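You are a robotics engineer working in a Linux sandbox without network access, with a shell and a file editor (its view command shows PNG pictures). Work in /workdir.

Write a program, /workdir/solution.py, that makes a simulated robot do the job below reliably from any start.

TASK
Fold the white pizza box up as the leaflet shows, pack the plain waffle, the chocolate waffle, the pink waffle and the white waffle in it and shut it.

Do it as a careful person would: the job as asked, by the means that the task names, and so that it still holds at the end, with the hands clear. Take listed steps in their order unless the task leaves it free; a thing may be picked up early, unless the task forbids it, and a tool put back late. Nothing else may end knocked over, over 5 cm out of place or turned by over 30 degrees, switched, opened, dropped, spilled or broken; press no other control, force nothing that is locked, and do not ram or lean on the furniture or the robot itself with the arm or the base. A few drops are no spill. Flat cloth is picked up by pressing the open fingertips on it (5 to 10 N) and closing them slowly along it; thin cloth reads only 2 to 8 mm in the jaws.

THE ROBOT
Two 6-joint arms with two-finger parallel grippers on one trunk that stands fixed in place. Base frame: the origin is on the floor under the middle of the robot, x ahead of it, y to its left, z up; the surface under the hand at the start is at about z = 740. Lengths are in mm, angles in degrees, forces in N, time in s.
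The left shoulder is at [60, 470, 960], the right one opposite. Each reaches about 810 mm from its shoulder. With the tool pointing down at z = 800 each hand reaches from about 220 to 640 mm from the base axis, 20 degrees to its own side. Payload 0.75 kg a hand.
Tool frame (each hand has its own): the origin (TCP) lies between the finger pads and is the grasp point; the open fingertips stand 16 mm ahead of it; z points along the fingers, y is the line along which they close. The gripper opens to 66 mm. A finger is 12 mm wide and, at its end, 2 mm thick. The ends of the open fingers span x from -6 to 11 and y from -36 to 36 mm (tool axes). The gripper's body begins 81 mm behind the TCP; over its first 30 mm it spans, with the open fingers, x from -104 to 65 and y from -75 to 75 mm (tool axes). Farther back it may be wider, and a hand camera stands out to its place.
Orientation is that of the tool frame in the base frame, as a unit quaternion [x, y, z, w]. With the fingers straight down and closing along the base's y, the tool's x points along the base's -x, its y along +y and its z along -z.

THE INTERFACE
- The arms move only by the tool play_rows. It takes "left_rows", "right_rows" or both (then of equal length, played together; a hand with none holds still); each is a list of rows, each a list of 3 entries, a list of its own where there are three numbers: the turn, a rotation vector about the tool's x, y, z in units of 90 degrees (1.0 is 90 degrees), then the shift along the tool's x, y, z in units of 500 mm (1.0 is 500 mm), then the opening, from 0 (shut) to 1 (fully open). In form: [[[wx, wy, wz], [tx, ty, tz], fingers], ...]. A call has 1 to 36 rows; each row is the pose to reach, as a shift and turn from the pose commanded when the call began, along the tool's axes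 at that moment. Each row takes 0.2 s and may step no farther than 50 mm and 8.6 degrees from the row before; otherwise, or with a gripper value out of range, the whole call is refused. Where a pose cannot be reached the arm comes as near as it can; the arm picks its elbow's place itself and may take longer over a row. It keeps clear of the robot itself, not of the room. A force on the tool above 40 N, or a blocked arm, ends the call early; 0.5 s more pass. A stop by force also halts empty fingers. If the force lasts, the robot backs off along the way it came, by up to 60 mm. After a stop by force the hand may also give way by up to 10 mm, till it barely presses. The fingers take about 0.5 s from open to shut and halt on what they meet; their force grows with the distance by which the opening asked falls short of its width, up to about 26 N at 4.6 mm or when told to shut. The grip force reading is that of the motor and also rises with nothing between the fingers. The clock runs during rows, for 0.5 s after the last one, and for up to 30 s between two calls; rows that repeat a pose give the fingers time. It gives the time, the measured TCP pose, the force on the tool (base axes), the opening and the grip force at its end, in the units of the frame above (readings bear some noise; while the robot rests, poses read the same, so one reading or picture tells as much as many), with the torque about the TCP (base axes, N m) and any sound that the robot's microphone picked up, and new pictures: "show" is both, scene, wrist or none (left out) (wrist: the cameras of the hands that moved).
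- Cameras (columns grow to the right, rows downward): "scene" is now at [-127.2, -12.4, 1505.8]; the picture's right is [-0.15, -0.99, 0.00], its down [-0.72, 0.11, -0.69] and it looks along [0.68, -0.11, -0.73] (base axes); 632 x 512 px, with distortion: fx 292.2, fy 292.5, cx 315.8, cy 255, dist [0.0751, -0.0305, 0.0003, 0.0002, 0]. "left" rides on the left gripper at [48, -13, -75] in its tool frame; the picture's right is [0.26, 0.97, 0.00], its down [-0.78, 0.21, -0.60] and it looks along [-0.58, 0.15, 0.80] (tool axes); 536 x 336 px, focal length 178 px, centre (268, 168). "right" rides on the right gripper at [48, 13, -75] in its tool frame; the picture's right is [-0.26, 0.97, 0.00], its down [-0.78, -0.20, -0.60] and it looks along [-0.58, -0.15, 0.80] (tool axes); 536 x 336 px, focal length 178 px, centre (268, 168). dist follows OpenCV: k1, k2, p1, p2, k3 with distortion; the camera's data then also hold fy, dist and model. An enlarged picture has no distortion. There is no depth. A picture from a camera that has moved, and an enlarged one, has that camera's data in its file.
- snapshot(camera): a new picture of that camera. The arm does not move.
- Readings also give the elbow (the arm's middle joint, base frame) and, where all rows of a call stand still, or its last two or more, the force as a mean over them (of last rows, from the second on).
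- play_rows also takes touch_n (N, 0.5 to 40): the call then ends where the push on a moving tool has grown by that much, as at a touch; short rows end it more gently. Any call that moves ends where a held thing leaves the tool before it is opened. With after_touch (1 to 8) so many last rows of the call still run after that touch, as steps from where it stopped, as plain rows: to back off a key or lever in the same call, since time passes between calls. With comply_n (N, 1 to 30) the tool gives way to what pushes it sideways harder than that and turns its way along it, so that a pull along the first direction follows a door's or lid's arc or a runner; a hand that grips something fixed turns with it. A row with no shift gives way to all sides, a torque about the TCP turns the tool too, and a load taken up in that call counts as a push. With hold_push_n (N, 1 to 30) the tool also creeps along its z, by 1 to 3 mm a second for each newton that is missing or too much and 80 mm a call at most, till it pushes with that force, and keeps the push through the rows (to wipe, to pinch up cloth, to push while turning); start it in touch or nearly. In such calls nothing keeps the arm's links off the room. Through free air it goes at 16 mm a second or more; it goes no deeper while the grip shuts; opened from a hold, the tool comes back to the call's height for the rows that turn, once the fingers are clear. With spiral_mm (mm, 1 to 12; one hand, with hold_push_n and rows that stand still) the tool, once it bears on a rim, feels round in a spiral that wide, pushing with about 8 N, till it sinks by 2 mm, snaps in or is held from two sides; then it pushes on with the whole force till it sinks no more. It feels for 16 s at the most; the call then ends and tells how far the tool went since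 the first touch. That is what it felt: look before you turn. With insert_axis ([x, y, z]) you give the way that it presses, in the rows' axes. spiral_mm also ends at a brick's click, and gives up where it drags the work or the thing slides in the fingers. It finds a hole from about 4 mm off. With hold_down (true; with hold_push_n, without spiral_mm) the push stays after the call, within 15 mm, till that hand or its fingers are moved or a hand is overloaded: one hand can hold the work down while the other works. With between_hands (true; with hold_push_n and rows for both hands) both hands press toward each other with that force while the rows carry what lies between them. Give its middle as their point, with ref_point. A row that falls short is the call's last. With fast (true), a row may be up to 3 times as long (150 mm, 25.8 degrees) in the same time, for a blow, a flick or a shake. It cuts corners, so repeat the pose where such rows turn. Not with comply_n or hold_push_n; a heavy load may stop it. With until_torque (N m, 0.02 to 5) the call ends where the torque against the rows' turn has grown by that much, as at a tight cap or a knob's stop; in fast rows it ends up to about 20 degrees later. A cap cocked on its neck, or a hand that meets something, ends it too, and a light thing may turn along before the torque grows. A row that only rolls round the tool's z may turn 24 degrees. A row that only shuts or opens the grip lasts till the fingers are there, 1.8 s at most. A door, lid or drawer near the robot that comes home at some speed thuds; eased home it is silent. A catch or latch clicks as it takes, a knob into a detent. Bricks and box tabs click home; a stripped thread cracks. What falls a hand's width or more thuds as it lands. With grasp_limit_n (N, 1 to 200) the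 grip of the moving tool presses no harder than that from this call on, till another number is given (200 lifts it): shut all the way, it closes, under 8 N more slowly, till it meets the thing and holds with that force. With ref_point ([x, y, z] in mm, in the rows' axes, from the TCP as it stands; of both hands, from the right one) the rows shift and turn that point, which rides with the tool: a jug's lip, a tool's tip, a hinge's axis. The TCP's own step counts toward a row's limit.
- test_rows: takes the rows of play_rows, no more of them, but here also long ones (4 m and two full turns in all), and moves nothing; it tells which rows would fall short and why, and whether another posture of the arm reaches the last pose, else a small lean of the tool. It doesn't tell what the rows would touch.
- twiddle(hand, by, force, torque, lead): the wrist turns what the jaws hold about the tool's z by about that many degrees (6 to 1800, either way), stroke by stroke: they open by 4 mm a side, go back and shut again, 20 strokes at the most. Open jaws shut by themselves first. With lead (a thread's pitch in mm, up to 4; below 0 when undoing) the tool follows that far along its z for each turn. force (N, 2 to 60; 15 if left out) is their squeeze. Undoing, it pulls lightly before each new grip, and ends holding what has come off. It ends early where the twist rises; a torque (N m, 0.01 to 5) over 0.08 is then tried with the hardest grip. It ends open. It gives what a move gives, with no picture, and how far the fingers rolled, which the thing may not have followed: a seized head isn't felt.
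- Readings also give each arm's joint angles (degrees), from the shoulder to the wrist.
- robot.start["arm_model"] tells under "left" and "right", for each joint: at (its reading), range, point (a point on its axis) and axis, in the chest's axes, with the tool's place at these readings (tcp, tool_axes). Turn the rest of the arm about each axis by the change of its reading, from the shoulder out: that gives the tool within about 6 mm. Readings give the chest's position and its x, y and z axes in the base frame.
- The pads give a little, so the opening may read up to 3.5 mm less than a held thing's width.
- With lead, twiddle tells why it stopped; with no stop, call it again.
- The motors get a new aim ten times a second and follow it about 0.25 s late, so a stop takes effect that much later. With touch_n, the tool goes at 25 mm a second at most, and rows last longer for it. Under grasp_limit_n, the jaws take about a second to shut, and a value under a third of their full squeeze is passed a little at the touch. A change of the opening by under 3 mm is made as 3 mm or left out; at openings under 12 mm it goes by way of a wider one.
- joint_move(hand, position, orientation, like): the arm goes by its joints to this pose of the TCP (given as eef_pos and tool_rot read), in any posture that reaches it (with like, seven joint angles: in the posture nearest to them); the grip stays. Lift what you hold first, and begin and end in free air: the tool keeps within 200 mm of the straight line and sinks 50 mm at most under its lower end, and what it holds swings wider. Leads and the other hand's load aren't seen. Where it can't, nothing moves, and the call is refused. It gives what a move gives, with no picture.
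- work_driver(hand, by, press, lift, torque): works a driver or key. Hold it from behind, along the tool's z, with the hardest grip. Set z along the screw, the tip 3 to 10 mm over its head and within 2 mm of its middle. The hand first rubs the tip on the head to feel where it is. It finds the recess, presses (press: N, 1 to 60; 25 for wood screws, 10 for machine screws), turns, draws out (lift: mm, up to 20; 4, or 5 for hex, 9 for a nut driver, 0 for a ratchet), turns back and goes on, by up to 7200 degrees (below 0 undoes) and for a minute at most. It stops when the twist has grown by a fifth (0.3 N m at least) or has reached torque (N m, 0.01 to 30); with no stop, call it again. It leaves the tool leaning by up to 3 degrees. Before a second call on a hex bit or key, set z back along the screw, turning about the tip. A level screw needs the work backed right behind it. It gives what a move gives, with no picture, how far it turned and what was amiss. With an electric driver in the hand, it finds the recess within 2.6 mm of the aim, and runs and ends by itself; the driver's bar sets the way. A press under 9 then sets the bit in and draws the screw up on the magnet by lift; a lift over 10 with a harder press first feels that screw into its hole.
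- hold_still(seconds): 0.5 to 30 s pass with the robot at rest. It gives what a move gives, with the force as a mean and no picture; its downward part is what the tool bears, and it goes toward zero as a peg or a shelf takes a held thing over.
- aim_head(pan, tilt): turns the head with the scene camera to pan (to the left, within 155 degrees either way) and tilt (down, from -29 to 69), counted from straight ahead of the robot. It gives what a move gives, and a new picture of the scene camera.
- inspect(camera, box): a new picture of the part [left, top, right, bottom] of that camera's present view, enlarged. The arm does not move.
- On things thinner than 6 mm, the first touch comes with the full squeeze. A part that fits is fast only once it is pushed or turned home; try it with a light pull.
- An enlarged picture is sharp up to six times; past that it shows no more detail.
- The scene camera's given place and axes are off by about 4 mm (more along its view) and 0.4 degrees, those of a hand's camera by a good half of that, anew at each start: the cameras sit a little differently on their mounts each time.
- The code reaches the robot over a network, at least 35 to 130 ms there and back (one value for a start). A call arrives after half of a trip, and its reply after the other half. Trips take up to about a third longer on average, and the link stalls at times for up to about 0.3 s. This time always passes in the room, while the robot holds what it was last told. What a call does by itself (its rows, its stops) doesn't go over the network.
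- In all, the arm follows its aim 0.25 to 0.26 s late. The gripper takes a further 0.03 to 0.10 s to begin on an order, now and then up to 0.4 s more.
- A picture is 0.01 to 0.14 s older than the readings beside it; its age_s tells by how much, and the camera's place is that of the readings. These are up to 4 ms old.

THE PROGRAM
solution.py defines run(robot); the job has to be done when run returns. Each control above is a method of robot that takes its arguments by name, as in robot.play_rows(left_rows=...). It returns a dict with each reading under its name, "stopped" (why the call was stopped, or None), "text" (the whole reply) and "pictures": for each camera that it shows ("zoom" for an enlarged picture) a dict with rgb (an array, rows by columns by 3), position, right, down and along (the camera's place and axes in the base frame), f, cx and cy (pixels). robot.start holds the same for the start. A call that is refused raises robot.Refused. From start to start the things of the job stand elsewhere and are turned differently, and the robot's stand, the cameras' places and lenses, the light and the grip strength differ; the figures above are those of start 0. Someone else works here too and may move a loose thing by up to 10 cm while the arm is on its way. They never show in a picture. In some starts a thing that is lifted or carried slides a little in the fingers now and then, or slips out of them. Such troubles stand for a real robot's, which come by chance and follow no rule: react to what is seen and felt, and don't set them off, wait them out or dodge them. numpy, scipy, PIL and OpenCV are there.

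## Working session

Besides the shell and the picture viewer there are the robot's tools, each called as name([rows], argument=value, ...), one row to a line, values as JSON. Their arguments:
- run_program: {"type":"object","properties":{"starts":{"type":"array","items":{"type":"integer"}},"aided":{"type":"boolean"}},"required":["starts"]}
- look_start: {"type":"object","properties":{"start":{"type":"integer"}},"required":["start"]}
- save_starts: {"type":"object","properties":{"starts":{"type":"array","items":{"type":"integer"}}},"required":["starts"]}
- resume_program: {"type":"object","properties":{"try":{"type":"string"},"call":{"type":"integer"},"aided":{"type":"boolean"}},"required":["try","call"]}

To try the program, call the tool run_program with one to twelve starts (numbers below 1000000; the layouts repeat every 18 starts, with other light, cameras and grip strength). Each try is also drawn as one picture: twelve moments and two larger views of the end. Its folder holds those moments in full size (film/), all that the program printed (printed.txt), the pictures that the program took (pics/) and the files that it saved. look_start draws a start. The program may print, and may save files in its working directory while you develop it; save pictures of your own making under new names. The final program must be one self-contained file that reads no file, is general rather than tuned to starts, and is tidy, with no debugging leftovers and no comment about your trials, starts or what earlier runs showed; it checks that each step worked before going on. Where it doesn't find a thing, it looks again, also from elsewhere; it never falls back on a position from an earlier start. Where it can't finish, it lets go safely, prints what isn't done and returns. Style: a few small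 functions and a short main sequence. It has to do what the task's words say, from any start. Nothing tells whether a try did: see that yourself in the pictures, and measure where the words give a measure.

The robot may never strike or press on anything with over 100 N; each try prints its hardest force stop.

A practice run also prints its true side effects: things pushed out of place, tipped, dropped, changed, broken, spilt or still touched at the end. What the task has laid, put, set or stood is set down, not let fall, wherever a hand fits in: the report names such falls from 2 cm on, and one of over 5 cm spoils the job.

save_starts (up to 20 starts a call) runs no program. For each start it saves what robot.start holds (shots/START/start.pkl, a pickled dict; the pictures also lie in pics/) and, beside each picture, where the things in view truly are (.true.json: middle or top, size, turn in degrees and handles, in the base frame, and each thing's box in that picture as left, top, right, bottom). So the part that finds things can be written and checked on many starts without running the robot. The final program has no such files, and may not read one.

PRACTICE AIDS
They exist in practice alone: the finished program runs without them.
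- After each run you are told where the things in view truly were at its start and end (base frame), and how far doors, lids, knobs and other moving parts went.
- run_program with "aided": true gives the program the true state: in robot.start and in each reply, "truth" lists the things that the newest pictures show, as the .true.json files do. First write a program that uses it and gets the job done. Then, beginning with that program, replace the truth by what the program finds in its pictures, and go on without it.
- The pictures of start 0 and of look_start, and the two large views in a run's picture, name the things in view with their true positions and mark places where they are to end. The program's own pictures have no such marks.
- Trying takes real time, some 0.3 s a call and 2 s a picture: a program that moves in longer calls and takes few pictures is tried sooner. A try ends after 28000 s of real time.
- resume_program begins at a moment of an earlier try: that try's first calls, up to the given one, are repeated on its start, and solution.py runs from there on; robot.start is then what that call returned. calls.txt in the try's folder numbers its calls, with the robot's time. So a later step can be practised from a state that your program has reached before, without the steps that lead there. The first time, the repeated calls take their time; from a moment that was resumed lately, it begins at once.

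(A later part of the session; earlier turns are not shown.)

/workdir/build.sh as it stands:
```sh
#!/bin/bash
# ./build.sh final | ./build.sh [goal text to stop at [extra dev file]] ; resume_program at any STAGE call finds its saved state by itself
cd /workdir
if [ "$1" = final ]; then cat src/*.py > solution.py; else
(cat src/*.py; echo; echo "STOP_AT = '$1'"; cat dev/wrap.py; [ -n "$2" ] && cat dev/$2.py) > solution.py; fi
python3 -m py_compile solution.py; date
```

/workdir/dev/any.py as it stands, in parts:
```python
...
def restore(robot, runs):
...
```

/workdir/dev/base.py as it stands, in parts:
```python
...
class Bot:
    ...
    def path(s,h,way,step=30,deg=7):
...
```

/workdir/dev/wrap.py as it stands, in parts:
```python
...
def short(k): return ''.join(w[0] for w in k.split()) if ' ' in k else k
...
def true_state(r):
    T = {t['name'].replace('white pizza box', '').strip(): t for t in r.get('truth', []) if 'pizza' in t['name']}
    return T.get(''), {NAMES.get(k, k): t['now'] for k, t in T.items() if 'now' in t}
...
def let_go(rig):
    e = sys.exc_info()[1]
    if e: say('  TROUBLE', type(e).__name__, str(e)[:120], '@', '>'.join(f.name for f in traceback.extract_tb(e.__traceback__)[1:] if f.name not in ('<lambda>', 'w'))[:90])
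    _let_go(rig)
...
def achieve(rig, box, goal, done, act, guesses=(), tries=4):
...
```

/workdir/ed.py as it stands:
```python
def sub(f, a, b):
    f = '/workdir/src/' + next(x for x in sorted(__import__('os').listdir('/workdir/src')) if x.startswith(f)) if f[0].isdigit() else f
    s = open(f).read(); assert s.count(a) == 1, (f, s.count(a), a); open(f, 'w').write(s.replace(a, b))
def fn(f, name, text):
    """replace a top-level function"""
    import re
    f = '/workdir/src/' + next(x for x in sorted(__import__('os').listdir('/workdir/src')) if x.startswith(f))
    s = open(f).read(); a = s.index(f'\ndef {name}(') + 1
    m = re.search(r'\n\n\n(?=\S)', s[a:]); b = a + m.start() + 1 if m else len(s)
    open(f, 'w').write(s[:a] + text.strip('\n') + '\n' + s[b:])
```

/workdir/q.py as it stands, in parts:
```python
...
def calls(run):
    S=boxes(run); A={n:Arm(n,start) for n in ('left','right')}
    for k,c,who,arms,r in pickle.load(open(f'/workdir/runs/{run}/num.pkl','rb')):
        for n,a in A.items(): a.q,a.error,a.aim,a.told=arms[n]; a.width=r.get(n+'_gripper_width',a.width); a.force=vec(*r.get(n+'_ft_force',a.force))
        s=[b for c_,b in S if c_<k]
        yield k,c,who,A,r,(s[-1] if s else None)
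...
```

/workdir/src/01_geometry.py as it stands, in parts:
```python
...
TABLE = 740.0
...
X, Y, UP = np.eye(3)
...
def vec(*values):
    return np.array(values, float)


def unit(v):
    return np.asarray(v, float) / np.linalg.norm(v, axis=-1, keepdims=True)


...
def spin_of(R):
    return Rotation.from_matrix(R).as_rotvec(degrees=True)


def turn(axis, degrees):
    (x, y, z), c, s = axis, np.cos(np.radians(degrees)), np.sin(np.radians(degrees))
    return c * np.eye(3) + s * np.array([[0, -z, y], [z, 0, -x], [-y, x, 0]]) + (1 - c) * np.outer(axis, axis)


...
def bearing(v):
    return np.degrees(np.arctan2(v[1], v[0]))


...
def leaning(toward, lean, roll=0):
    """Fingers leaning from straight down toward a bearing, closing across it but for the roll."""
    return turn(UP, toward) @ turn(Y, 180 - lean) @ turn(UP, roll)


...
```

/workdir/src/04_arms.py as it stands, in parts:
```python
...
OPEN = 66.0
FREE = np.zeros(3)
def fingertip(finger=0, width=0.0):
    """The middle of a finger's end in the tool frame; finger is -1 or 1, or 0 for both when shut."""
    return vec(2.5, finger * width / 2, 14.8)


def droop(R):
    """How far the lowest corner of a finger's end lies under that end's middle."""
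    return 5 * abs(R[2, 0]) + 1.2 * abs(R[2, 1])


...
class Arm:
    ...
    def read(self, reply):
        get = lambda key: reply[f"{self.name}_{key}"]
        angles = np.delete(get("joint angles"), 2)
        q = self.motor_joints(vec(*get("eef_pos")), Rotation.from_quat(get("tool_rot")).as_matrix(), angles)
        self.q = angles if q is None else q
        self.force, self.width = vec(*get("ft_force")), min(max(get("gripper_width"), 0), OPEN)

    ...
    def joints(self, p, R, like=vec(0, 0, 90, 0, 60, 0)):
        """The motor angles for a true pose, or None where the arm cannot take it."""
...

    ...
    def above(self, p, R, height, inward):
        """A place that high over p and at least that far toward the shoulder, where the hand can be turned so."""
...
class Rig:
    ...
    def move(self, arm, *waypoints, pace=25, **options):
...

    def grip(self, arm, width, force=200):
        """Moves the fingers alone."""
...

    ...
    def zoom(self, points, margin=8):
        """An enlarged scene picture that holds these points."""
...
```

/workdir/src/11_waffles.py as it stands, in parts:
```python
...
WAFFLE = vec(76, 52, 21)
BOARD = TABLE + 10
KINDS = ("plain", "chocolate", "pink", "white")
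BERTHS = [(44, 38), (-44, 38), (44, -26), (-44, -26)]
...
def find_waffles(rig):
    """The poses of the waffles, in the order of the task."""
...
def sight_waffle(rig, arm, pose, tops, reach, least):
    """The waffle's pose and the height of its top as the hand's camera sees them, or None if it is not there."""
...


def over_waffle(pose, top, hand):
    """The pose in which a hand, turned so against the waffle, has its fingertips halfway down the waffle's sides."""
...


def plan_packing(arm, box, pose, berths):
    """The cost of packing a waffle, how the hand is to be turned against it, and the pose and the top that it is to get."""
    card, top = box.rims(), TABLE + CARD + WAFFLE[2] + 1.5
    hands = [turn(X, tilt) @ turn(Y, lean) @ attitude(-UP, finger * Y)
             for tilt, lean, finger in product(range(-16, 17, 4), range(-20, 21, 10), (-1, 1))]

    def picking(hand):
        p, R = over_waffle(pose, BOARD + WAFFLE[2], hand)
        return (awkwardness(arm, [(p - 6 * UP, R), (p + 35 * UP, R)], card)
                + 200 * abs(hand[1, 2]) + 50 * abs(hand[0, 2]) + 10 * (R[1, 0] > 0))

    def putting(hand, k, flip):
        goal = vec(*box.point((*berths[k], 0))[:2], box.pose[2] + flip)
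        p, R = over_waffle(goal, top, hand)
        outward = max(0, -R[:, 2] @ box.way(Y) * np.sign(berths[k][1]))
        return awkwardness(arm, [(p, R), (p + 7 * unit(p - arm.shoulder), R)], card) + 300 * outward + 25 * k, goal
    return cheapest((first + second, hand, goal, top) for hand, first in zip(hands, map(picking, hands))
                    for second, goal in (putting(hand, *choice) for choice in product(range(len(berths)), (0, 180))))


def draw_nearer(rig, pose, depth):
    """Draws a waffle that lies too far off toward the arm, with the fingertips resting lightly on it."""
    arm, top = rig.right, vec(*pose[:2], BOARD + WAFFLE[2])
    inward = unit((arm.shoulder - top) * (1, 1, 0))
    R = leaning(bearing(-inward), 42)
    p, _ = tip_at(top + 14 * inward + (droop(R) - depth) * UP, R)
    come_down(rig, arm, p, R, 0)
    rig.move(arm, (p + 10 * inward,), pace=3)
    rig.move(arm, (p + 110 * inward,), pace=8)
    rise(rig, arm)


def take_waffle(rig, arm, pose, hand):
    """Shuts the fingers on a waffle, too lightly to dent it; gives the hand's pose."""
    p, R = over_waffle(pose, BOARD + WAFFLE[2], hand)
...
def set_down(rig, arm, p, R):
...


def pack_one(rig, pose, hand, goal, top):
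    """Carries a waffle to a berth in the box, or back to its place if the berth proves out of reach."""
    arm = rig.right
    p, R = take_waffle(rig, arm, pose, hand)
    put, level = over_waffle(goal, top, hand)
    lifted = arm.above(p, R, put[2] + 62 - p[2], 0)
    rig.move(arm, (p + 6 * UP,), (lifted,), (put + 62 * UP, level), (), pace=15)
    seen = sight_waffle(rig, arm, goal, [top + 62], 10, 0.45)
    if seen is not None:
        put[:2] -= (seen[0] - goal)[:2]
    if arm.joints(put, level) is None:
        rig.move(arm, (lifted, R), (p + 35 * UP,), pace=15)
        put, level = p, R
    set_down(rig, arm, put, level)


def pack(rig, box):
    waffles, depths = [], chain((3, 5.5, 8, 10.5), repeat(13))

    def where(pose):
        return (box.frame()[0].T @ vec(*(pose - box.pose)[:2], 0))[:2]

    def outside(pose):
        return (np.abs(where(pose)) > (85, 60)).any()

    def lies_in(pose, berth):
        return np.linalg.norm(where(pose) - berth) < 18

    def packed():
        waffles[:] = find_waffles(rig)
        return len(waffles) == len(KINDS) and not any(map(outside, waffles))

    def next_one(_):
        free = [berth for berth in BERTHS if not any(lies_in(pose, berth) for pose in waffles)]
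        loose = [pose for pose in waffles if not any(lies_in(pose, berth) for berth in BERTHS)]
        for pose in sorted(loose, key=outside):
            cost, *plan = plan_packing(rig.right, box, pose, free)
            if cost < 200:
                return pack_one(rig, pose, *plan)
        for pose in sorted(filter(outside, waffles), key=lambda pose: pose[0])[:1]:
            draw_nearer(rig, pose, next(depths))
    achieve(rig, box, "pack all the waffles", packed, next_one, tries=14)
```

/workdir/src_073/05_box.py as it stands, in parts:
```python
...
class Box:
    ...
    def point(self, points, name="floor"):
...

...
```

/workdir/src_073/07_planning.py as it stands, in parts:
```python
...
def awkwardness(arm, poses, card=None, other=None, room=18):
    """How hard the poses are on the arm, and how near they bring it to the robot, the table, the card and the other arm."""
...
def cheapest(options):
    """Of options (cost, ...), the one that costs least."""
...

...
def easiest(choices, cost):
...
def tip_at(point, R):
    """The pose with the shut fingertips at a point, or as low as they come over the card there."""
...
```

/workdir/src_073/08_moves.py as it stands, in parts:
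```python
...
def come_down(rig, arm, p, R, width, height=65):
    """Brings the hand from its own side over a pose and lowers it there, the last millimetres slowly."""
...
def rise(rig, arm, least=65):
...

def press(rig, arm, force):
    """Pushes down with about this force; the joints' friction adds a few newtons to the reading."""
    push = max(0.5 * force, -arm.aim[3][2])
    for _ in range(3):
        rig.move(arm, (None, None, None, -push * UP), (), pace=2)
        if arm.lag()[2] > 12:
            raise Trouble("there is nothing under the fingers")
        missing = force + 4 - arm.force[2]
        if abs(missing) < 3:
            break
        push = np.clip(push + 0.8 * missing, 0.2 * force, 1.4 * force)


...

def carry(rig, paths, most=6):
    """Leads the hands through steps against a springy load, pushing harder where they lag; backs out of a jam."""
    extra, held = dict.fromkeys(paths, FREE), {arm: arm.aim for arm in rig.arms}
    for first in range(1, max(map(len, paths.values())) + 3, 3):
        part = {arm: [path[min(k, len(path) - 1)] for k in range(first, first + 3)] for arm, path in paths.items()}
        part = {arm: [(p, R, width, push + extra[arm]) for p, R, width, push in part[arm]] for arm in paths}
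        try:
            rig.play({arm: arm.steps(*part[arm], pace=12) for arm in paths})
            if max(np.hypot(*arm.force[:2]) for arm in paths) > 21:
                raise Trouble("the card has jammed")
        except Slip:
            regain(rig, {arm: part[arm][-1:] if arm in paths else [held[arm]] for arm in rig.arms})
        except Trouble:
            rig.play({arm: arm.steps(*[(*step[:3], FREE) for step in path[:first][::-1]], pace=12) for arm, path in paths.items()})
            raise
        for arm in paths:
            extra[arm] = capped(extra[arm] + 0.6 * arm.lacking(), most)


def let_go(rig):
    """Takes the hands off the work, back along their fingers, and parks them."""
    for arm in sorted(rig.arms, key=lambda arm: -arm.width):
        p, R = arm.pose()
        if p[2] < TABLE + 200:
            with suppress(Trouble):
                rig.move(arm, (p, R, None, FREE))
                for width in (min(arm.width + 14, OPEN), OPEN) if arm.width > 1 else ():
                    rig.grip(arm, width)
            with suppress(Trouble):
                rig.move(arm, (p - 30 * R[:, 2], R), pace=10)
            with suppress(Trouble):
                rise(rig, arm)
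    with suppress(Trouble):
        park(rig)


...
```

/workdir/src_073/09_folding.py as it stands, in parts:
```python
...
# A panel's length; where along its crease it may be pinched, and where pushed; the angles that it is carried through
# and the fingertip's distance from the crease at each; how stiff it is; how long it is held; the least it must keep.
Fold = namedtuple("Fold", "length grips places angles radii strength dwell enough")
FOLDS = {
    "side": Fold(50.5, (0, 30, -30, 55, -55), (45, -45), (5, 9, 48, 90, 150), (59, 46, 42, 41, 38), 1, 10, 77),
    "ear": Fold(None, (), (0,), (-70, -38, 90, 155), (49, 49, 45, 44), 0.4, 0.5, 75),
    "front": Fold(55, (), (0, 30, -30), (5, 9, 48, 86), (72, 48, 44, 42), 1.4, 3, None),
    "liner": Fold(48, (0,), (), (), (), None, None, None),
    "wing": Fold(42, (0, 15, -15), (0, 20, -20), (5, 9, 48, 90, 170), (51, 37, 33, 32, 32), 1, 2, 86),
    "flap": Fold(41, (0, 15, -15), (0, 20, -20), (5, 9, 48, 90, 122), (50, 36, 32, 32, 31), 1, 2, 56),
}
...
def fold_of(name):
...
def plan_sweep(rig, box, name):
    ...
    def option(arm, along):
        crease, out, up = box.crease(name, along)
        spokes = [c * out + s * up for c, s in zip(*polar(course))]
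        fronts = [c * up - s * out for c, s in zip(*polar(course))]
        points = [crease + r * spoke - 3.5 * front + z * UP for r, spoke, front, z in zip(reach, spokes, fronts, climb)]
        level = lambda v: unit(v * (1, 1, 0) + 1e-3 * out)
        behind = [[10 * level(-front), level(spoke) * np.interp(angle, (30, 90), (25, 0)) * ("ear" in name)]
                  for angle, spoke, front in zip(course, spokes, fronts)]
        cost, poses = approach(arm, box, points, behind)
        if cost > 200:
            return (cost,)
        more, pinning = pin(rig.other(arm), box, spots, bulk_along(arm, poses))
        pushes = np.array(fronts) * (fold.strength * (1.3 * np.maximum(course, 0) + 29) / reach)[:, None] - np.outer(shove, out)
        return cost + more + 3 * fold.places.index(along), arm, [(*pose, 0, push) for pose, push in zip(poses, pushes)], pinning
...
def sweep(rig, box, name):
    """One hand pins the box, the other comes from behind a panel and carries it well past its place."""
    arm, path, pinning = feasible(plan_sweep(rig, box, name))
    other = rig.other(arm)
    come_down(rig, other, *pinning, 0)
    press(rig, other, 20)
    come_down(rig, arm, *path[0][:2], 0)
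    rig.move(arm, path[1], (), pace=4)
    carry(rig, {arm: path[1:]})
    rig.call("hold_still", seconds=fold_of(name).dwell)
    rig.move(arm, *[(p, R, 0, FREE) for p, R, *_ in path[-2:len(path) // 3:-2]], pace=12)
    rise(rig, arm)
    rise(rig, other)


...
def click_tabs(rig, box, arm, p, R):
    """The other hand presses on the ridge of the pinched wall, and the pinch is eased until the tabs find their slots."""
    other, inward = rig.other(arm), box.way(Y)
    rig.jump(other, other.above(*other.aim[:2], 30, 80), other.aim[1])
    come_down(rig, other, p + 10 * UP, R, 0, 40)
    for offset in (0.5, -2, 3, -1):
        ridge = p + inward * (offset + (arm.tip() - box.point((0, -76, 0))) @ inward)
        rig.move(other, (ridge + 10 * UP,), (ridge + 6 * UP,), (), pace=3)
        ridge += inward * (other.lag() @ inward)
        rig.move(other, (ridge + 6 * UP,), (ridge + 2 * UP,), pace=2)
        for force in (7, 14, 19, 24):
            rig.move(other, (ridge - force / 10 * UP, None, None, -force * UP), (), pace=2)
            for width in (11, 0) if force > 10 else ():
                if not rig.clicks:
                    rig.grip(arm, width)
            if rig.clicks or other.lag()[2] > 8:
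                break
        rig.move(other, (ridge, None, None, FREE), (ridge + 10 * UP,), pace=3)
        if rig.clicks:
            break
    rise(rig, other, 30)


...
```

```bash
cd /workdir; cp -r src src_074; cat ed.py; cat > e1.py <<'EOF'
from ed import *
sub('08', '''def press(rig, arm, force):''', '''def work_loose(rig, arm):
    """Draws shut fingertips a little way off the card; where they have dug in, rolling them to and fro prises them out."""
    R = arm.pose()[1]
    out = unit(UP - R[:, 2])
    tip = arm.tip() + 16 * out
    for roll in (0, 20, -20, 35, -35, 0):
        rolled = turn(R[:, 2], roll) @ R
        with suppress(Trouble):
            rig.move(arm, (tip - rolled @ fingertip(), rolled, None, FREE), (), pace=5)
        if (tip - arm.tip()) @ out < 7 and arm.force[2] > -10:
            break


def press(rig, arm, force):''')
sub('08', 'def carry(rig, paths, most=6):', 'def carry(rig, paths, most=6, jam=21):')
sub('08', 'for arm in paths) > 21:', 'for arm in paths) > jam:')
sub('08', '''    for arm in sorted(rig.arms, key=lambda arm: -arm.width):
        p, R = arm.pose()
        if p[2] < TABLE + 200:
            with suppress(Trouble):
                rig.move(arm, (p, R, None, FREE))
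                for width in (min(arm.width + 14, OPEN), OPEN) if arm.width > 1 else ():
                    rig.grip(arm, width)
            with suppress(Trouble):
                rig.move(arm, (p - 30 * R[:, 2], R), pace=10)
''', '''    for arm in sorted(rig.arms, key=lambda arm: (arm.width < 1, -arm.aim[3][2])):
        p, R = arm.pose()
        if p[2] < TABLE + 200:
            with suppress(Trouble):
                rig.move(arm, (p, R, None, FREE))
                for width in (min(arm.width + 14, OPEN), OPEN) if arm.width > 1 else ():
                    rig.grip(arm, width)
            if arm.width < 1:
                work_loose(rig, arm)
            with suppress(Trouble):
                rig.move(arm, (p - 30 * R[:, 2], R), pace=10)
''')
sub('09', "np.interp(angle, (30, 90), (25, 0))", "np.interp(angle, (30, 90), (34, 0))")
sub('09', "    carry(rig, {arm: path[1:]})\n", "    carry(rig, {arm: path[1:]}, jam=fold_of(name).jam)\n")
sub('09', "how stiff it is; how long it is held; the least it must keep.", "how stiff it is; the force that shows it to be jammed;\n# how long it is held; the least it must keep.")
sub('09', "radii strength dwell enough", "radii strength jam dwell enough")
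sub('09', "38), 1, 10, 77)", "38), 1, 21, 10, 77)")
sub('09', "0.4, 0.5, 75)", "0.4, 14, 0.5, 75)")
sub('09', "1.4, 3, None)", "1.4, 21, 3, None)")
sub('09', "(), None, None, None)", "(), None, None, None, None)")
sub('09', "1, 2, 86)", "1, 21, 2, 86)")
sub('09', "1, 2, 56)", "1, 21, 2, 56)")
sub('09', '''        rig.move(other, (ridge, None, None, FREE), (ridge + 10 * UP,), pace=3)
        if rig.clicks:
            break
''', '''        rig.move(other, (ridge, None, None, FREE), pace=3)
        work_loose(rig, other)
        if rig.clicks:
            break
''')
sub('09', "rig.move(other, (ridge + 10 * UP,), (ridge + 6 * UP,), (), pace=3)", "rig.move(other, (ridge + 10 * UP, R), (ridge + 6 * UP,), (), pace=3)")
fn('11', 'draw_nearer', '''def draw_nearer(rig, pose, depth):
    """Draws a waffle that lies too far off toward the arm, with the fingertips resting lightly on it."""
    arm, top = rig.right, vec(*pose[:2], BOARD + WAFFLE[2])
    inward = unit((arm.shoulder - top) * (1, 1, 0))

    def stroke(lean, inset):
        R = leaning(bearing(-inward), lean)
        return [tip_at(top + way * inward + (droop(R) - depth) * UP, R) for way in (inset, inset + 10, 65)]
    start, caught, end = stroke(*easiest(product(range(18, 47, 4), (-8, 3, 14)), lambda *c: sum(c) + awkwardness(arm, stroke(*c))))
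    come_down(rig, arm, *start, 0)
    rig.move(arm, caught, pace=3)
    rig.move(arm, end, pace=8)
    rise(rig, arm)
''')
fn('11', 'pack_one', '''def pack_one(rig, pose, hand, goal, top):
    """Carries a waffle to a berth in the box, or back to its place if the berth proves out of reach; tells which."""
    arm = rig.right
    p, R = take_waffle(rig, arm, pose, hand)
    put, level = over_waffle(goal, top, hand)
    lifted = arm.above(p, R, put[2] + 62 - p[2], 0)
    rig.move(arm, (p + 6 * UP,), (lifted,), (put + 62 * UP, level), (), pace=15)
    seen = sight_waffle(rig, arm, goal, [top + 62], 10, 0.45)
    if seen is not None:
        put[:2] -= (seen[0] - goal)[:2]
    if arm.joints(put, level) is None:
        rig.move(arm, (lifted, R), (p + 35 * UP,), pace=15)
        set_down(rig, arm, p, R)
        return False
    set_down(rig, arm, put, level)
    return True
''')
sub('11', '''        return awkwardness(arm, [(p, R), (p + 7 * unit(p - arm.shoulder), R)], card) + 300 * outward + 25 * k, goal
    return cheapest((first + second, hand, goal, top) for hand, first in zip(hands, map(picking, hands))
                    for second, goal in (putting(hand, *choice) for choice in product(range(len(berths)), (0, 180))))''',
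'''        return awkwardness(arm, [(p, R), (p + 7 * unit(p - arm.shoulder), R)], card) + 300 * outward + 25 * k, berths[k], goal
    return cheapest((first + second, berth, hand, goal, top) for hand, first in zip(hands, map(picking, hands))
                    for second, berth, goal in (putting(hand, *choice) for choice in product(range(len(berths)), (0, 180))))''')
sub('11', '"""The cost of packing a waffle, how the hand is to be turned against it, and the pose and the top that it is to get."""', '"""The cost of packing a waffle, its berth, how the hand is to be turned against it, and the pose and top that it is to get."""')
fn('11', 'pack', '''def pack(rig, box):
    filled, loose, depths = set(), [], chain((5, 8, 11), repeat(13))

    def away(pose, spot):
        return np.linalg.norm(pose[:2] - box.point((*spot, 0))[:2])

    def packed():
        """The box's walls hide part of a packed waffle, so its place is taken loosely, and it may be missed."""
        loose[:] = find_waffles(rig)
        all_seen = len(loose) == len(KINDS)
        for berth in sorted(BERTHS, key=lambda berth: berth not in filled):
            gap, k = min(((away(pose, berth), k) for k, pose in enumerate(loose)), default=(np.inf, 0))
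            if gap < (45 if berth in filled else 12):
                filled.add(berth)
                del loose[k]
            elif all_seen:
                filled.discard(berth)
        return len(filled) == len(BERTHS) and not loose

    def next_one(_):
        free = [berth for berth in BERTHS if berth not in filled]
        for pose in sorted(loose, key=lambda pose: away(pose, (0, 0)) > 100) if free else ():
            cost, berth, *plan = plan_packing(rig.right, box, pose, free)
            if cost < 200:
                return pack_one(rig, pose, *plan) and filled.add(berth)
        for pose in sorted((pose for pose in loose if away(pose, (0, 0)) > 150), key=lambda pose: pose[0])[:1]:
            draw_nearer(rig, pose, next(depths))
    achieve(rig, box, "pack all the waffles", packed, next_one, tries=18)
''')
EOF
python3 e1.py; cat > dev/x3.py <<'EOF'
exec(open('/workdir/dev/any.py').read())
def run(robot):
    rig, box, name = restore(robot, ['074_start119', '074_start121'])
    if '121' in name: work_loose(rig, rig.right); rise(rig, rig.right, 30)
    let_go(rig)
    print(open('trace.txt').read())
EOF
./build.sh '' x3; cat > dn.py <<'EOF'
from q import *
run='074_start158'
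A=next(A for k,c,who,A,r,b in calls(run) if k==684); arm=A['right']
for pose in [(772,-270),(750,-275),(716,-288),(700,-294),(680,-300)]:
    top=vec(*pose,BOARD+21); inward=unit((arm.shoulder-top)*(1,1,0)); depth=8
    def stroke(lean, inset):
        R = leaning(bearing(-inward), lean)
        return [tip_at(top + way * inward + (droop(R) - depth) * UP, R) for way in (inset, inset + 10, 65)]
    best=sorted((sum(c)+awkwardness(arm,stroke(*c)),c) for c in product(range(18,47,4),(-8,3,14)))[:3]
    print(pose,[(round(min(a,999)),c) for a,c in best],[arm.joints(*s) for s in stroke(*best[0][1])[::2]])
EOF
python3 dn.py
```

```text
def sub(f, a, b):
    f = '/workdir/src/' + next(x for x in sorted(__import__('os').listdir('/workdir/src')) if x.startswith(f)) if f[0].isdigit() else f
    s = open(f).read(); assert s.count(a) == 1, (f, s.count(a), a); open(f, 'w').write(s.replace(a, b))
def fn(f, name, text):
    """replace a top-level function"""
    import re
    f = '/workdir/src/' + next(x for x in sorted(__import__('os').listdir('/workdir/src')) if x.startswith(f))
    s = open(f).read(); a = s.index(f'\ndef {name}(') + 1
    m = re.search(r'\n\n\n(?=\S)', s[a:]); b = a + m.start() + 1 if m else len(s)
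    open(f, 'w').write(s[:a] + text.strip('\n') + '\n' + s[b:])
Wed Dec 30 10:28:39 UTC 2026
(772, -270) [(80, (38, 14)), (98, (42, 14)), (112, (46, 3))] [array([16.6, 68.9, 34.6, -0.5, 37. ,  4. ]), array([16.7, 54.3, 64.6, -1.1, 21.6,  4.8])]
(750, -275) [(65, (34, 3)), (67, (34, 14)), (72, (38, -8))] [array([16.7, 68.3, 34.2, -0.4, 42.1,  4. ]), array([16.8, 51.3, 69. , -1. , 24.3,  4.6])]
(716, -288) [(40, (30, -8)), (44, (30, 3)), (46, (26, -8))] [array([16.4, 62.6, 44.3, -0.4, 41.6,  4. ]), array([16.5, 46.2, 77.7, -1. , 24.6,  4.7])]
(700, -294) [(31, (30, -8)), (33, (26, -8)), (36, (30, 3))] [array([16.3, 57.6, 54.4, -0.5, 36.5,  4.1]), array([16.4, 43.4, 83.5, -1.1, 21.7,  4.9])]
(680, -300) [(22, (26, -8)), (25, (22, -8)), (29, (26, 3))] [array([16.3, 55.1, 58.2, -0.5, 39.3,  4.1]), array([16.4, 41.4, 85.9, -0.9, 25.2,  4.7])]
```

resume_program(try="074_start119", call=252)

```text
start 119: the program ran to its end; ended at 491 s after 11 calls; force stops 2, the hardest at 40 N; side effects: waffle box right front ear is still touched; picture: runs/079_start119/film.png
truly, at the start (base frame, mm): white pizza box middle [401.0, 162.0, 741.0], turned 159.0 degrees; plain waffle middle [327.0, -236.0, 760.0], turned -87.0 degrees; white pizza box inside top [400.0, 161.0, 743.0], turned 159.0 degrees; chocolate waffle middle [411.0, -236.0, 760.0], turned -94.0 degrees; pink waffle middle [495.0, -237.0, 760.0], turned -88.0 degrees; white waffle middle [579.0, -238.0, 760.0], turned -92.0 degrees; power valve middle [465.0, -403.0, 792.0], turned -90.0 degrees; power valve middle [400.0, -403.0, 792.0], turned -90.0 degrees; power valve middle [530.0, -403.0, 792.0], turned -90.0 degrees; waffle board middle [453.0, -237.0, 745.0], turned -90.0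 degrees; rectifier valve middle [465.0, -468.0, 792.0], turned -90.0 degrees; power valve middle [530.0, -468.0, 792.0], turned -90.0 degrees; valve block middle [465.0, -435.0, 748.0], turned -90.0 degrees; small valve middle [310.0, -395.0, 778.0], turned -90.0 degrees; small valve middle [400.0, -468.0, 778.0], turned -90.0 degrees; white pizza box back wall middle [364.0, 65.0, 741.0], turned to -0.0 degrees (shut 90.0, open 0.0)
truly, at the end (base frame, mm): white pizza box middle [386.0, 355.0, 867.0], turned -150.0 degrees; plain waffle middle [327.0, -236.0, 760.0], turned -87.0 degrees; white pizza box inside top [388.0, 354.0, 868.0], turned -150.0 degrees; chocolate waffle middle [411.0, -236.0, 760.0], turned -94.0 degrees; pink waffle middle [495.0, -237.0, 760.0], turned -88.0 degrees; white waffle middle [579.0, -238.0, 760.0], turned -92.0 degrees; white pizza box right front ear middle [285.0, 408.0, 986.0], turned to -38.1 degrees (shut 90.0, open 0.0); white pizza box right side middle [341.0, 326.0, 970.0], turned to 74.3 degrees (shut 90.0, open 0.0); white pizza box front wall middle [341.0, 449.0, 874.0], turned to 0.5 degrees (shut 90.0, open 0.0); white pizza box wall top middle [329.0, 475.0, 876.0], turned to 0.2 degrees (shut 90.0, open 0.0); white pizza box inner wall middle [318.0, 500.0, 878.0], turned to 1.3 degrees (shut 90.0, open 0.0); white pizza box right back ear middle [380.0, 231.0, 967.0], turned to -13.2 degrees (shut 90.0, open 0.0); white pizza box left front ear middle [415.0, 457.0, 828.0], turned to 87.6 degrees (shut 90.0, open 0.0); small valve middle [310.0, -395.0, 778.0], turned -90.0 degrees; small valve middle [310.0, -445.0, 778.0], turned -90.0 degrees; power valve middle [400.0, -403.0, 792.0], turned -90.0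 degrees
truly, parts that move: white pizza box back wall turns from 90 (shut) to 0 (open) degrees: -0 at the start, -11.9 to 23.1 on the way, -11.9 at the end; white pizza box right front ear turns from 90 (shut) to 0 (open) degrees: -0 at the start, -53.5 to 17.7 on the way, -38.1 at the end; white pizza box lid turns from 90 (shut) to 0 (open) degrees: -0 at the start, -6.5 to 6.5 on the way, -6.5 at the end; white pizza box right lid wing turns from 90 (shut) to 0 (open) degrees: 0 at the start, 0 to 0 on the way, 0 at the end; white pizza box right back ear turns from 90 (shut) to 0 (open) degrees: 0 at the start, -27.9 to 0 on the way, -13.2 at the end; white pizza box lid flap turns from 90 (shut) to 0 (open) degrees: 0 at the start, 0 to 0 on the way, 0 at the end; white pizza box left lid wing turns from 90 (shut) to 0 (open) degrees: 0 at the start, 0 to 1.6 on the way, 1.6 at the end; white pizza box left back ear turns from 90 (shut) to 0 (open) degrees: 0 at the start, -32.5 to 157.8 on the way, 87.4 at the end
restored 074_start119 252 0.0
      #253 473s play_ let_go<let_go L tip[330.3 264.4 770.3] F[ 2. -2. -7.] w0.0 
      #254 475s play_ work_loose<let_go L tip[330.9 262.6 784.1] F[  7.  -8. -16.] w0.0 
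      #255 476s play_ work_loose<let_go L tip[334.9 260.2 791.9] F[ 8. -7. -2.] w0.0 
      #256 478s play_ let_go<let_go L tip[322.6 264.1 795. ] F[  9. -11. -16.] w0.0 
      #257 481s play_ rise<let_go L tip[294.3 288.4 888.2] F[-3.  3. -0.] w0.0 
   STOP #257 ['rise', 'let_go'] stopped in row 14 (left hand): the force on the tool passed its limit at 40 N (the readings are from after the
      #258 482s play_ let_go<let_go R tip[379.  130.6 763.9] F[0. 0. 2.] w0.0 
      #259 484s play_ work_loose<let_go R tip[379.7 122.6 772.6] F[ 6.  8. -4.] w0.0 
      #260 485s play_ let_go<let_go R tip[380.6 106.6 778.3] F[ 6.  8. -4.] w0.0 
      #261 488s play_ rise<let_go R tip[363.3  56.  888.3] F[ 6.  6. -2.] w0.0 
      #262 489s joint park<let_go L tip[288.8 399.4 990.4] F[ 0. -1. -4.] w0.0 
      #263 491s joint park<let_go R tip[ 292.7 -397.5  996.4] F[3. 1. 1.] w0.0
```

```bash
cd /workdir; cat > dev/x4.py <<'EOF'
exec(open('/workdir/dev/any.py').read())
def truth(rig, arm, tag):
    rig.zoom([vec(434, 150, 740) + d for d in (vec(170, 170, 0), vec(-170, -170, 0), vec(170, -170, 60), vec(-170, 170, 60))])
    b, now = true_state(D['reply']); T = {t['name']: t for t in D['reply']['truth']}; e = T.get('white pizza box right front ear')
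    print(tag, f'tip{arm.tip()} F{arm.force.round()} tl{spin_of(arm.pose()[1].T @ arm.aim[1])[2]:.0f}', b and (b['centre'], b['yaw'], b['tilt']), {short(k): round(v) for k, v in now.items() if k in ('right side', 'right front ear')}, e and (arm.tip() - e['centre']).round())
def run(robot):
    rig, box, name = restore(robot, ['074_start119', '074_start121'])
    arm = rig.left
    rig.move(arm, (*arm.pose(), None, FREE)); truth(rig, arm, 'relax')
    R = arm.pose()[1]; out = unit(UP - R[:, 2]); tip = arm.tip()
    for roll, up in ((30, 8), (-30, 8), (50, 10), (-50, 10), (70, 10), (-70, 10), (0, 10), (0, 25)):
        rolled = turn(R[:, 2], roll) @ R
        try: rig.move(arm, (tip + up * out - rolled @ fingertip(), rolled, None, FREE), (), pace=5)
        except Trouble as e: print('T', str(e)[:60])
        truth(rig, arm, roll)
EOF
./build.sh '' x4
```

```text
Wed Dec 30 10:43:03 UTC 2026
```

resume_program(try="074_start119", call=252, aided=true)

```text
start 119: the program ran to its end; ended at 506 s after 18 calls; force stops 1, the hardest at 40 N; side effects: none; picture: runs/080_start119/film.png
truly, at the start (base frame, mm): white pizza box middle [401.0, 162.0, 741.0], turned 159.0 degrees; plain waffle middle [327.0, -236.0, 760.0], turned -87.0 degrees; white pizza box inside top [400.0, 161.0, 743.0], turned 159.0 degrees; chocolate waffle middle [411.0, -236.0, 760.0], turned -94.0 degrees; pink waffle middle [495.0, -237.0, 760.0], turned -88.0 degrees; white waffle middle [579.0, -238.0, 760.0], turned -92.0 degrees; power valve middle [465.0, -403.0, 792.0], turned -90.0 degrees; power valve middle [400.0, -403.0, 792.0], turned -90.0 degrees; power valve middle [530.0, -403.0, 792.0], turned -90.0 degrees; waffle board middle [453.0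, -237.0, 745.0], turned -90.0 degrees; rectifier valve middle [465.0, -468.0, 792.0], turned -90.0 degrees; power valve middle [530.0, -468.0, 792.0], turned -90.0 degrees; valve block middle [465.0, -435.0, 748.0], turned -90.0 degrees; small valve middle [310.0, -395.0, 778.0], turned -90.0 degrees; small valve middle [400.0, -468.0, 778.0], turned -90.0 degrees; white pizza box back wall middle [364.0, 65.0, 741.0], turned to -0.0 degrees (shut 90.0, open 0.0)
truly, at the end (base frame, mm): white pizza box middle [438.0, 161.0, 742.0], turned 174.0 degrees; plain waffle middle [327.0, -236.0, 760.0], turned -87.0 degrees; white pizza box inside top [438.0, 159.0, 743.0], turned 174.0 degrees; chocolate waffle middle [411.0, -236.0, 760.0], turned -94.0 degrees; pink waffle middle [495.0, -237.0, 760.0], turned -88.0 degrees; white waffle middle [579.0, -238.0, 760.0], turned -92.0 degrees; white pizza box back wall middle [427.0, 57.0, 742.0], turned to -0.0 degrees (shut 90.0, open 0.0); white pizza box right front ear middle [339.0, 277.0, 766.0], turned to -7.0 degrees (shut 90.0, open 0.0); white pizza box left back ear middle [509.0, 76.0, 767.0], turned to 87.9 degrees (shut 90.0, open 0.0); white pizza box right side middle [331.0, 173.0, 767.0], turned to 87.0 degrees (shut 90.0, open 0.0); white pizza box right back ear middle [314.0, 71.0, 766.0], turned to -13.0 degrees (shut 90.0, open 0.0); white pizza box left side middle [545.0, 149.0, 767.0], turned to 88.1 degrees (shut 90.0, open 0.0); white pizza box lid middle [416.0, -41.0, 741.0], turned to 0.0 degrees (shut 90.0, open 0.0); white pizza box front wall middle [450.0, 265.0, 742.0], turned to 0.1 degrees (shut 90.0, open 0.0); white pizza box wall top middle [453.0, 293.0, 742.0], turned to -0.1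 degrees (shut 90.0, open 0.0); white pizza box inner wall middle [456.0, 321.0, 742.0], turned to 0.9 degrees (shut 90.0, open 0.0)
truly, parts that move: white pizza box back wall turns from 90 (shut) to 0 (open) degrees: -0 at the start, -0 to 7.8 on the way, -0 at the end; white pizza box right front ear turns from 90 (shut) to 0 (open) degrees: -6.4 at the start, -25.3 to 36.9 on the way, -7 at the end; white pizza box left back ear turns from 90 (shut) to 0 (open) degrees: 88 at the start, 87.9 to 88 on the way, 87.9 at the end; white pizza box right side turns from 90 (shut) to 0 (open) degrees: 109.9 at the start, 87 to 115.7 on the way, 87 at the end; white pizza box front wall turns from 90 (shut) to 0 (open) degrees: 0 at the start, -5.8 to 0.1 on the way, 0.1 at the end; white pizza box right back ear turns from 90 (shut) to 0 (open) degrees: -13 at the start, -13 to -13 on the way, -13 at the end; white pizza box wall top turns from 90 (shut) to 0 (open) degrees: 0 at the start, -0.1 to 0 on the way, -0.1 at the end; white pizza box inner wall turns from 90 (shut) to 0 (open) degrees: 1.3 at the start, 0.9 to 1.3 on the way, 0.9 at the end
restored 074_start119 252 0.0
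relax tip[330.3 264.4 770.3] F[ 2. -2. -7.] tl-1 ([424.0, 165.0, 742.0], 177.0, 0) {'rfe': -5, 'rs': 110} [  1. -11.   4.]
30 tip[338.  260.8 785.5] F[ 8. -6. -1.] tl5 ([424.0, 165.0, 749.0], 177.0, 6) {'rfe': 19, 'rs': 104} [-0. -9.  5.]
-30 tip[322.  261.4 774.1] F[-4. -1. -7.] tl-7 ([422.0, 166.0, 742.0], 178.0, 0) {'rfe': -25, 'rs': 116} [  3. -11.   4.]
50 tip[340.1 256.1 790.6] F[ 9. -8. -2.] tl7 ([422.0, 166.0, 752.0], 178.0, 8) {'rfe': 37, 'rs': 100} [-1. -8.  4.]
T stopped in row 21 (right hand): the force on the tool passed
-50 tip[327.1 263.5 778. ] F[ 1. -0.  1.] tl0 ([424.0, 166.0, 741.0], 177.0, 0) {'rfe': 1, 'rs': 106} [ -3. -12.  13.]
70 tip[326.8 266.  778.7] F[ 3. -3. -3.] tl-0 ([433.0, 161.0, 741.0], 175.0, 0) {'rfe': -4, 'rs': 93} [-8. -8. 12.]
-70 tip[329.3 264.1 779.3] F[-1.  0.  2.] tl-0 ([438.0, 161.0, 742.0], 174.0, 0) {'rfe': -6, 'rs': 87} [-10. -13.  13.]
0 tip[327.6 265.4 779.2] F[ 3. -2. -2.] tl-1 ([438.0, 161.0, 742.0], 174.0, 0) {'rfe': -7, 'rs': 87} [-11. -12.  13.]
0 tip[328.9 265.2 794.5] F[-0.  0. -4.] tl-0 ([438.0, 161.0, 742.0], 174.0, 0) {'rfe': -7, 'rs': 87} [-10. -12.  29.]
```

```bash
cd /workdir; cat > e1.py <<'EOF'
from ed import *
sub('08', "for roll in (0, 20, -20, 35, -35, 0):", "for roll in (0, 25, -25, 50, -50, 65, -65, 0):")
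sub('08', "if (tip - arm.tip()) @ out < 7 and arm.force[2] > -10:", "if np.linalg.norm(tip - arm.tip()) < 6 and arm.force[2] > -10:")
sub('08', '''    out = unit(UP - R[:, 2])
    tip = arm.tip() + 16 * out
''', '''    tip = arm.tip() + 16 * unit(UP - R[:, 2])
''')
EOF
python3 e1.py; sed -i 's/^    print(open.*/    print("".join(l[6:110] + "\\n" for l in open("trace.txt").read().split("\\n") if "park" not in l))/' dev/x3.py; ./build.sh '' x3
```

```text
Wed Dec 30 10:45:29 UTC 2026
```

resume_program(try="074_start119", call=252)

```text
start 119: the program ran to its end; ended at 505 s after 14 calls; force stops 0; side effects: none; picture: runs/081_start119/film.png
truly, at the start (base frame, mm): white pizza box middle [401.0, 162.0, 741.0], turned 159.0 degrees; plain waffle middle [327.0, -236.0, 760.0], turned -87.0 degrees; white pizza box inside top [400.0, 161.0, 743.0], turned 159.0 degrees; chocolate waffle middle [411.0, -236.0, 760.0], turned -94.0 degrees; pink waffle middle [495.0, -237.0, 760.0], turned -88.0 degrees; white waffle middle [579.0, -238.0, 760.0], turned -92.0 degrees; power valve middle [465.0, -403.0, 792.0], turned -90.0 degrees; power valve middle [400.0, -403.0, 792.0], turned -90.0 degrees; power valve middle [530.0, -403.0, 792.0], turned -90.0 degrees; waffle board middle [453.0, -237.0, 745.0], turned -90.0 degrees; rectifier valve middle [465.0, -468.0, 792.0], turned -90.0 degrees; power valve middle [530.0, -468.0, 792.0], turned -90.0 degrees; valve block middle [465.0, -435.0, 748.0], turned -90.0 degrees; small valve middle [310.0, -395.0, 778.0], turned -90.0 degrees; small valve middle [400.0, -468.0, 778.0], turned -90.0 degrees; white pizza box back wall middle [364.0, 65.0, 741.0], turned to -0.0 degrees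 (shut 90.0, open 0.0)
truly, at the end (base frame, mm): white pizza box middle [421.0, 167.0, 742.0], turned 178.0 degrees; plain waffle middle [327.0, -236.0, 760.0], turned -87.0 degrees; white pizza box inside top [421.0, 165.0, 743.0], turned 178.0 degrees; chocolate waffle middle [411.0, -236.0, 760.0], turned -94.0 degrees; pink waffle middle [495.0, -237.0, 760.0], turned -88.0 degrees; white waffle middle [579.0, -238.0, 760.0], turned -92.0 degrees; small valve middle [310.0, -395.0, 778.0], turned -90.0 degrees; small valve middle [310.0, -445.0, 778.0], turned -90.0 degrees; power valve middle [400.0, -403.0, 792.0], turned -90.0 degrees; small valve middle [310.0, -495.0, 778.0], turned -90.0 degrees; ball castor middle [332.0, 418.0, 753.0], turned -90.0 degrees; wheel unit middle [332.0, 486.0, 769.0], turned -90.0 degrees; small valve block middle [310.0, -445.0, 748.0], turned -90.0 degrees; small valve middle [400.0, -468.0, 778.0], turned -90.0 degrees; white pizza box right front ear middle [314.0, 275.0, 766.0], turned to -7.7 degrees (shut 90.0, open 0.0); power valve middle [465.0, -403.0, 792.0], turned -90.0 degrees
truly, parts that move: white pizza box back wall turns from 90 (shut) to 0 (open) degrees: -0 at the start, -0 to 8.6 on the way, 0.1 at the end; white pizza box right front ear turns from 90 (shut) to 0 (open) degrees: -6.4 at the start, -20.9 to 37.5 on the way, -7.7 at the end; white pizza box left back ear turns from 90 (shut) to 0 (open) degrees: 88 at the start, 87.9 to 88 on the way, 87.9 at the end; white pizza box right side turns from 90 (shut) to 0 (open) degrees: 109.9 at the start, 86.9 to 115.3 on the way, 86.9 at the end; white pizza box front wall turns from 90 (shut) to 0 (open) degrees: 0 at the start, -5.2 to 0.7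 on the way, 0.7 at the end; white pizza box right back ear turns from 90 (shut) to 0 (open) degrees: -13 at the start, -13 to -12.4 on the way, -12.8 at the end; white pizza box wall top turns from 90 (shut) to 0 (open) degrees: 0 at the start, -0.1 to 0 on the way, -0.1 at the end; white pizza box inner wall turns from 90 (shut) to 0 (open) degrees: 1.3 at the start, 0.8 to 1.3 on the way, 0.8 at the end
restored 074_start119 252 0.0
#253 473s play_ let_go<let_go L tip[330.3 264.4 770.3] F[ 2. -2. -7.] w0.0 
#254 475s play_ work_loose<let_go L tip[330.9 262.6 784.1] F[  7.  -8. -16.] w0.0 
#255 477s play_ work_loose<let_go L tip[336.2 259.4 793.3] F[ 8. -8. -2.] w0.0 
#256 479s play_ work_loose<let_go L tip[323.  261.5 781.9] F[-2. -2. -8.] w0.0 
#257 483s play_ work_loose<let_go L tip[338.7 256.7 794.6] F[10. -9. -4.] w0.0 
#258 488s play_ work_loose<let_go L tip[327.6 266.2 782.6] F[-2.  0. -2.] w0.0 
#259 491s play_ let_go<let_go L tip[325.5 269.5 798.5] F[ 3. -3. -4.] w0.0 
#260 494s play_ rise<let_go L tip[292.9 310.5 910. ] F[ 4. -3. -2.] w0.0 
#261 495s play_ let_go<let_go R tip[422.9  95.5 745.2] F[ 2.  2. -5.] w0.0 
#262 497s play_ work_loose<let_go R tip[423.1  90.3 759.7] F[ 7.  8. -5.] w0.0 
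#263 498s play_ let_go<let_go R tip[424.1  74.  765.4] F[ 8.  7. -4.] w0.0 
#264 501s play_ rise<let_go R tip[403.   23.7 876.4] F[ 6.  5. -2.] w0.0
```

resume_program(try="074_start121", call=412)

```text
start 121: the program ran to its end; ended at 785 s after 14 calls; force stops 1, the hardest at 40 N; side effects: none; picture: runs/082_start121/film.png
truly, at the start (base frame, mm): white pizza box middle [462.0, 124.0, 741.0], turned 141.0 degrees; plain waffle middle [616.0, -270.0, 760.0], turned 96.0 degrees; white pizza box inside top [461.0, 123.0, 743.0], turned 141.0 degrees; chocolate waffle middle [532.0, -275.0, 760.0], turned 89.0 degrees; pink waffle middle [448.0, -279.0, 760.0], turned 95.0 degrees; white waffle middle [364.0, -284.0, 760.0], turned 91.0 degrees; small valve middle [360.0, -395.0, 778.0], turned -90.0 degrees; power valve middle [450.0, -403.0, 792.0], turned -90.0 degrees; small valve middle [360.0, -445.0, 778.0], turned -90.0 degrees; white pizza box back wall middle [396.0, 43.0, 741.0], turned to -0.0 degrees (shut 90.0, open 0.0); power valve middle [515.0, -403.0, 792.0], turned -90.0 degrees; white pizza box right back ear middle [294.0, 127.0, 741.0], turned to 0.0 degrees (shut 90.0, open 0.0); small valve block middle [360.0, -445.0, 748.0], turned -90.0 degrees; waffle board middle [490.0, -277.0, 745.0], turned 93.0 degrees; small valve middle [450.0, -468.0, 778.0], turned -90.0 degrees; small valve middle [360.0, -495.0, 778.0], turned -90.0 degrees
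truly, at the end (base frame, mm): white pizza box middle [409.0, 113.0, 742.0], turned -176.0 degrees; plain waffle middle [616.0, -270.0, 760.0], turned 96.0 degrees; white pizza box inside top [409.0, 112.0, 743.0], turned -176.0 degrees; chocolate waffle middle [532.0, -275.0, 760.0], turned 89.0 degrees; pink waffle middle [448.0, -279.0, 760.0], turned 95.0 degrees; white waffle middle [364.0, -284.0, 760.0], turned 91.0 degrees; small valve middle [360.0, -395.0, 778.0], turned -90.0 degrees; small valve middle [360.0, -445.0, 778.0], turned -90.0 degrees; small valve middle [360.0, -495.0, 778.0], turned -90.0 degrees; power valve middle [450.0, -403.0, 792.0], turned -90.0 degrees; ball castor middle [382.0, 418.0, 753.0], turned -90.0 degrees; wheel unit middle [382.0, 486.0, 769.0], turned -90.0 degrees; small valve block middle [360.0, -445.0, 748.0], turned -90.0 degrees; small valve middle [450.0, -468.0, 778.0], turned -90.0 degrees; wheel unit middle [382.0, 556.0, 769.0], turned -90.0 degrees; power valve middle [515.0, -403.0, 792.0], turned -90.0 degrees
truly, parts that move: white pizza box back wall turns from 90 (shut) to 0 (open) degrees: -0 at the start, -0 to 0.2 on the way, 0 at the end; white pizza box right back ear turns from 90 (shut) to 0 (open) degrees: 0 at the start, 0 to 0 on the way, 0 at the end; white pizza box inner wall turns from 90 (shut) to 0 (open) degrees: 100.1 at the start, 99.2 to 100.1 on the way, 99.2 at the end; white pizza box front wall turns from 90 (shut) to 0 (open) degrees: 90 at the start, 89.5 to 90 on the way, 89.5 at the end; white pizza box wall top turns from 90 (shut) to 0 (open) degrees: 80.4 at the start, 79.9 to 80.4 on the way, 79.9 at the end; white pizza box right side turns from 90 (shut) to 0 (open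) degrees: 89.5 at the start, 89.5 to 89.5 on the way, 89.5 at the end; white pizza box left side turns from 90 (shut) to 0 (open) degrees: 88.8 at the start, 88.8 to 88.8 on the way, 88.8 at the end; white pizza box left back ear turns from 90 (shut) to 0 (open) degrees: 87.1 at the start, 87.1 to 87.1 on the way, 87.1 at the end
restored 074_start121 412 0.0
#413 762s play_ work_loose<run R tip[320.3 172.6 797.9] F[ 6. 16. -8.] w0.0 
#414 764s play_ work_loose<run R tip[321.8 174.3 807.1] F[ 3.  6. -4.] w0.0 
#415 767s play_ rise<run R tip[308.9 122.1 886. ] F[ 4. 10. -1.] w0.0 
#416 768s play_ let_go<let_go L tip[429.  186.3 756.2] F[ 1. -1.  1.] w8.2 
#417 768s play_ let_go<let_go L tip[429.5 186.6 756.1] F[ 0. -0. -0.] w22.2 
#418 770s play_ let_go<let_go L tip[429.4 185.5 755.9] F[ 2. -3. -0.] w65.9 
#419 771s play_ let_go<let_go L tip[431.  187.  783.8] F[ 0. -1. -4.] w65.9 
#420 774s play_ rise<let_go L tip[397.2 231.4 894.8] F[ 5. -3. -1.] w65.9 
#421 775s play_ let_go<let_go R tip[309.4 122.7 888.6] F[ 2.  5. -0.] w0.0 
#422 776s play_ work_loose<let_go R tip[306.8 119.3 897.9] F[ 3.  9. -3.] w0.0 
#423 778s play_ let_go<let_go R tip[297.5 105.9 904.4] F[ 3.  9. -1.] w0.0 
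#424 781s play_ rise<let_go R tip[ 284.1   55.  1017. ] F[3. 7. 0.] w0.0
```

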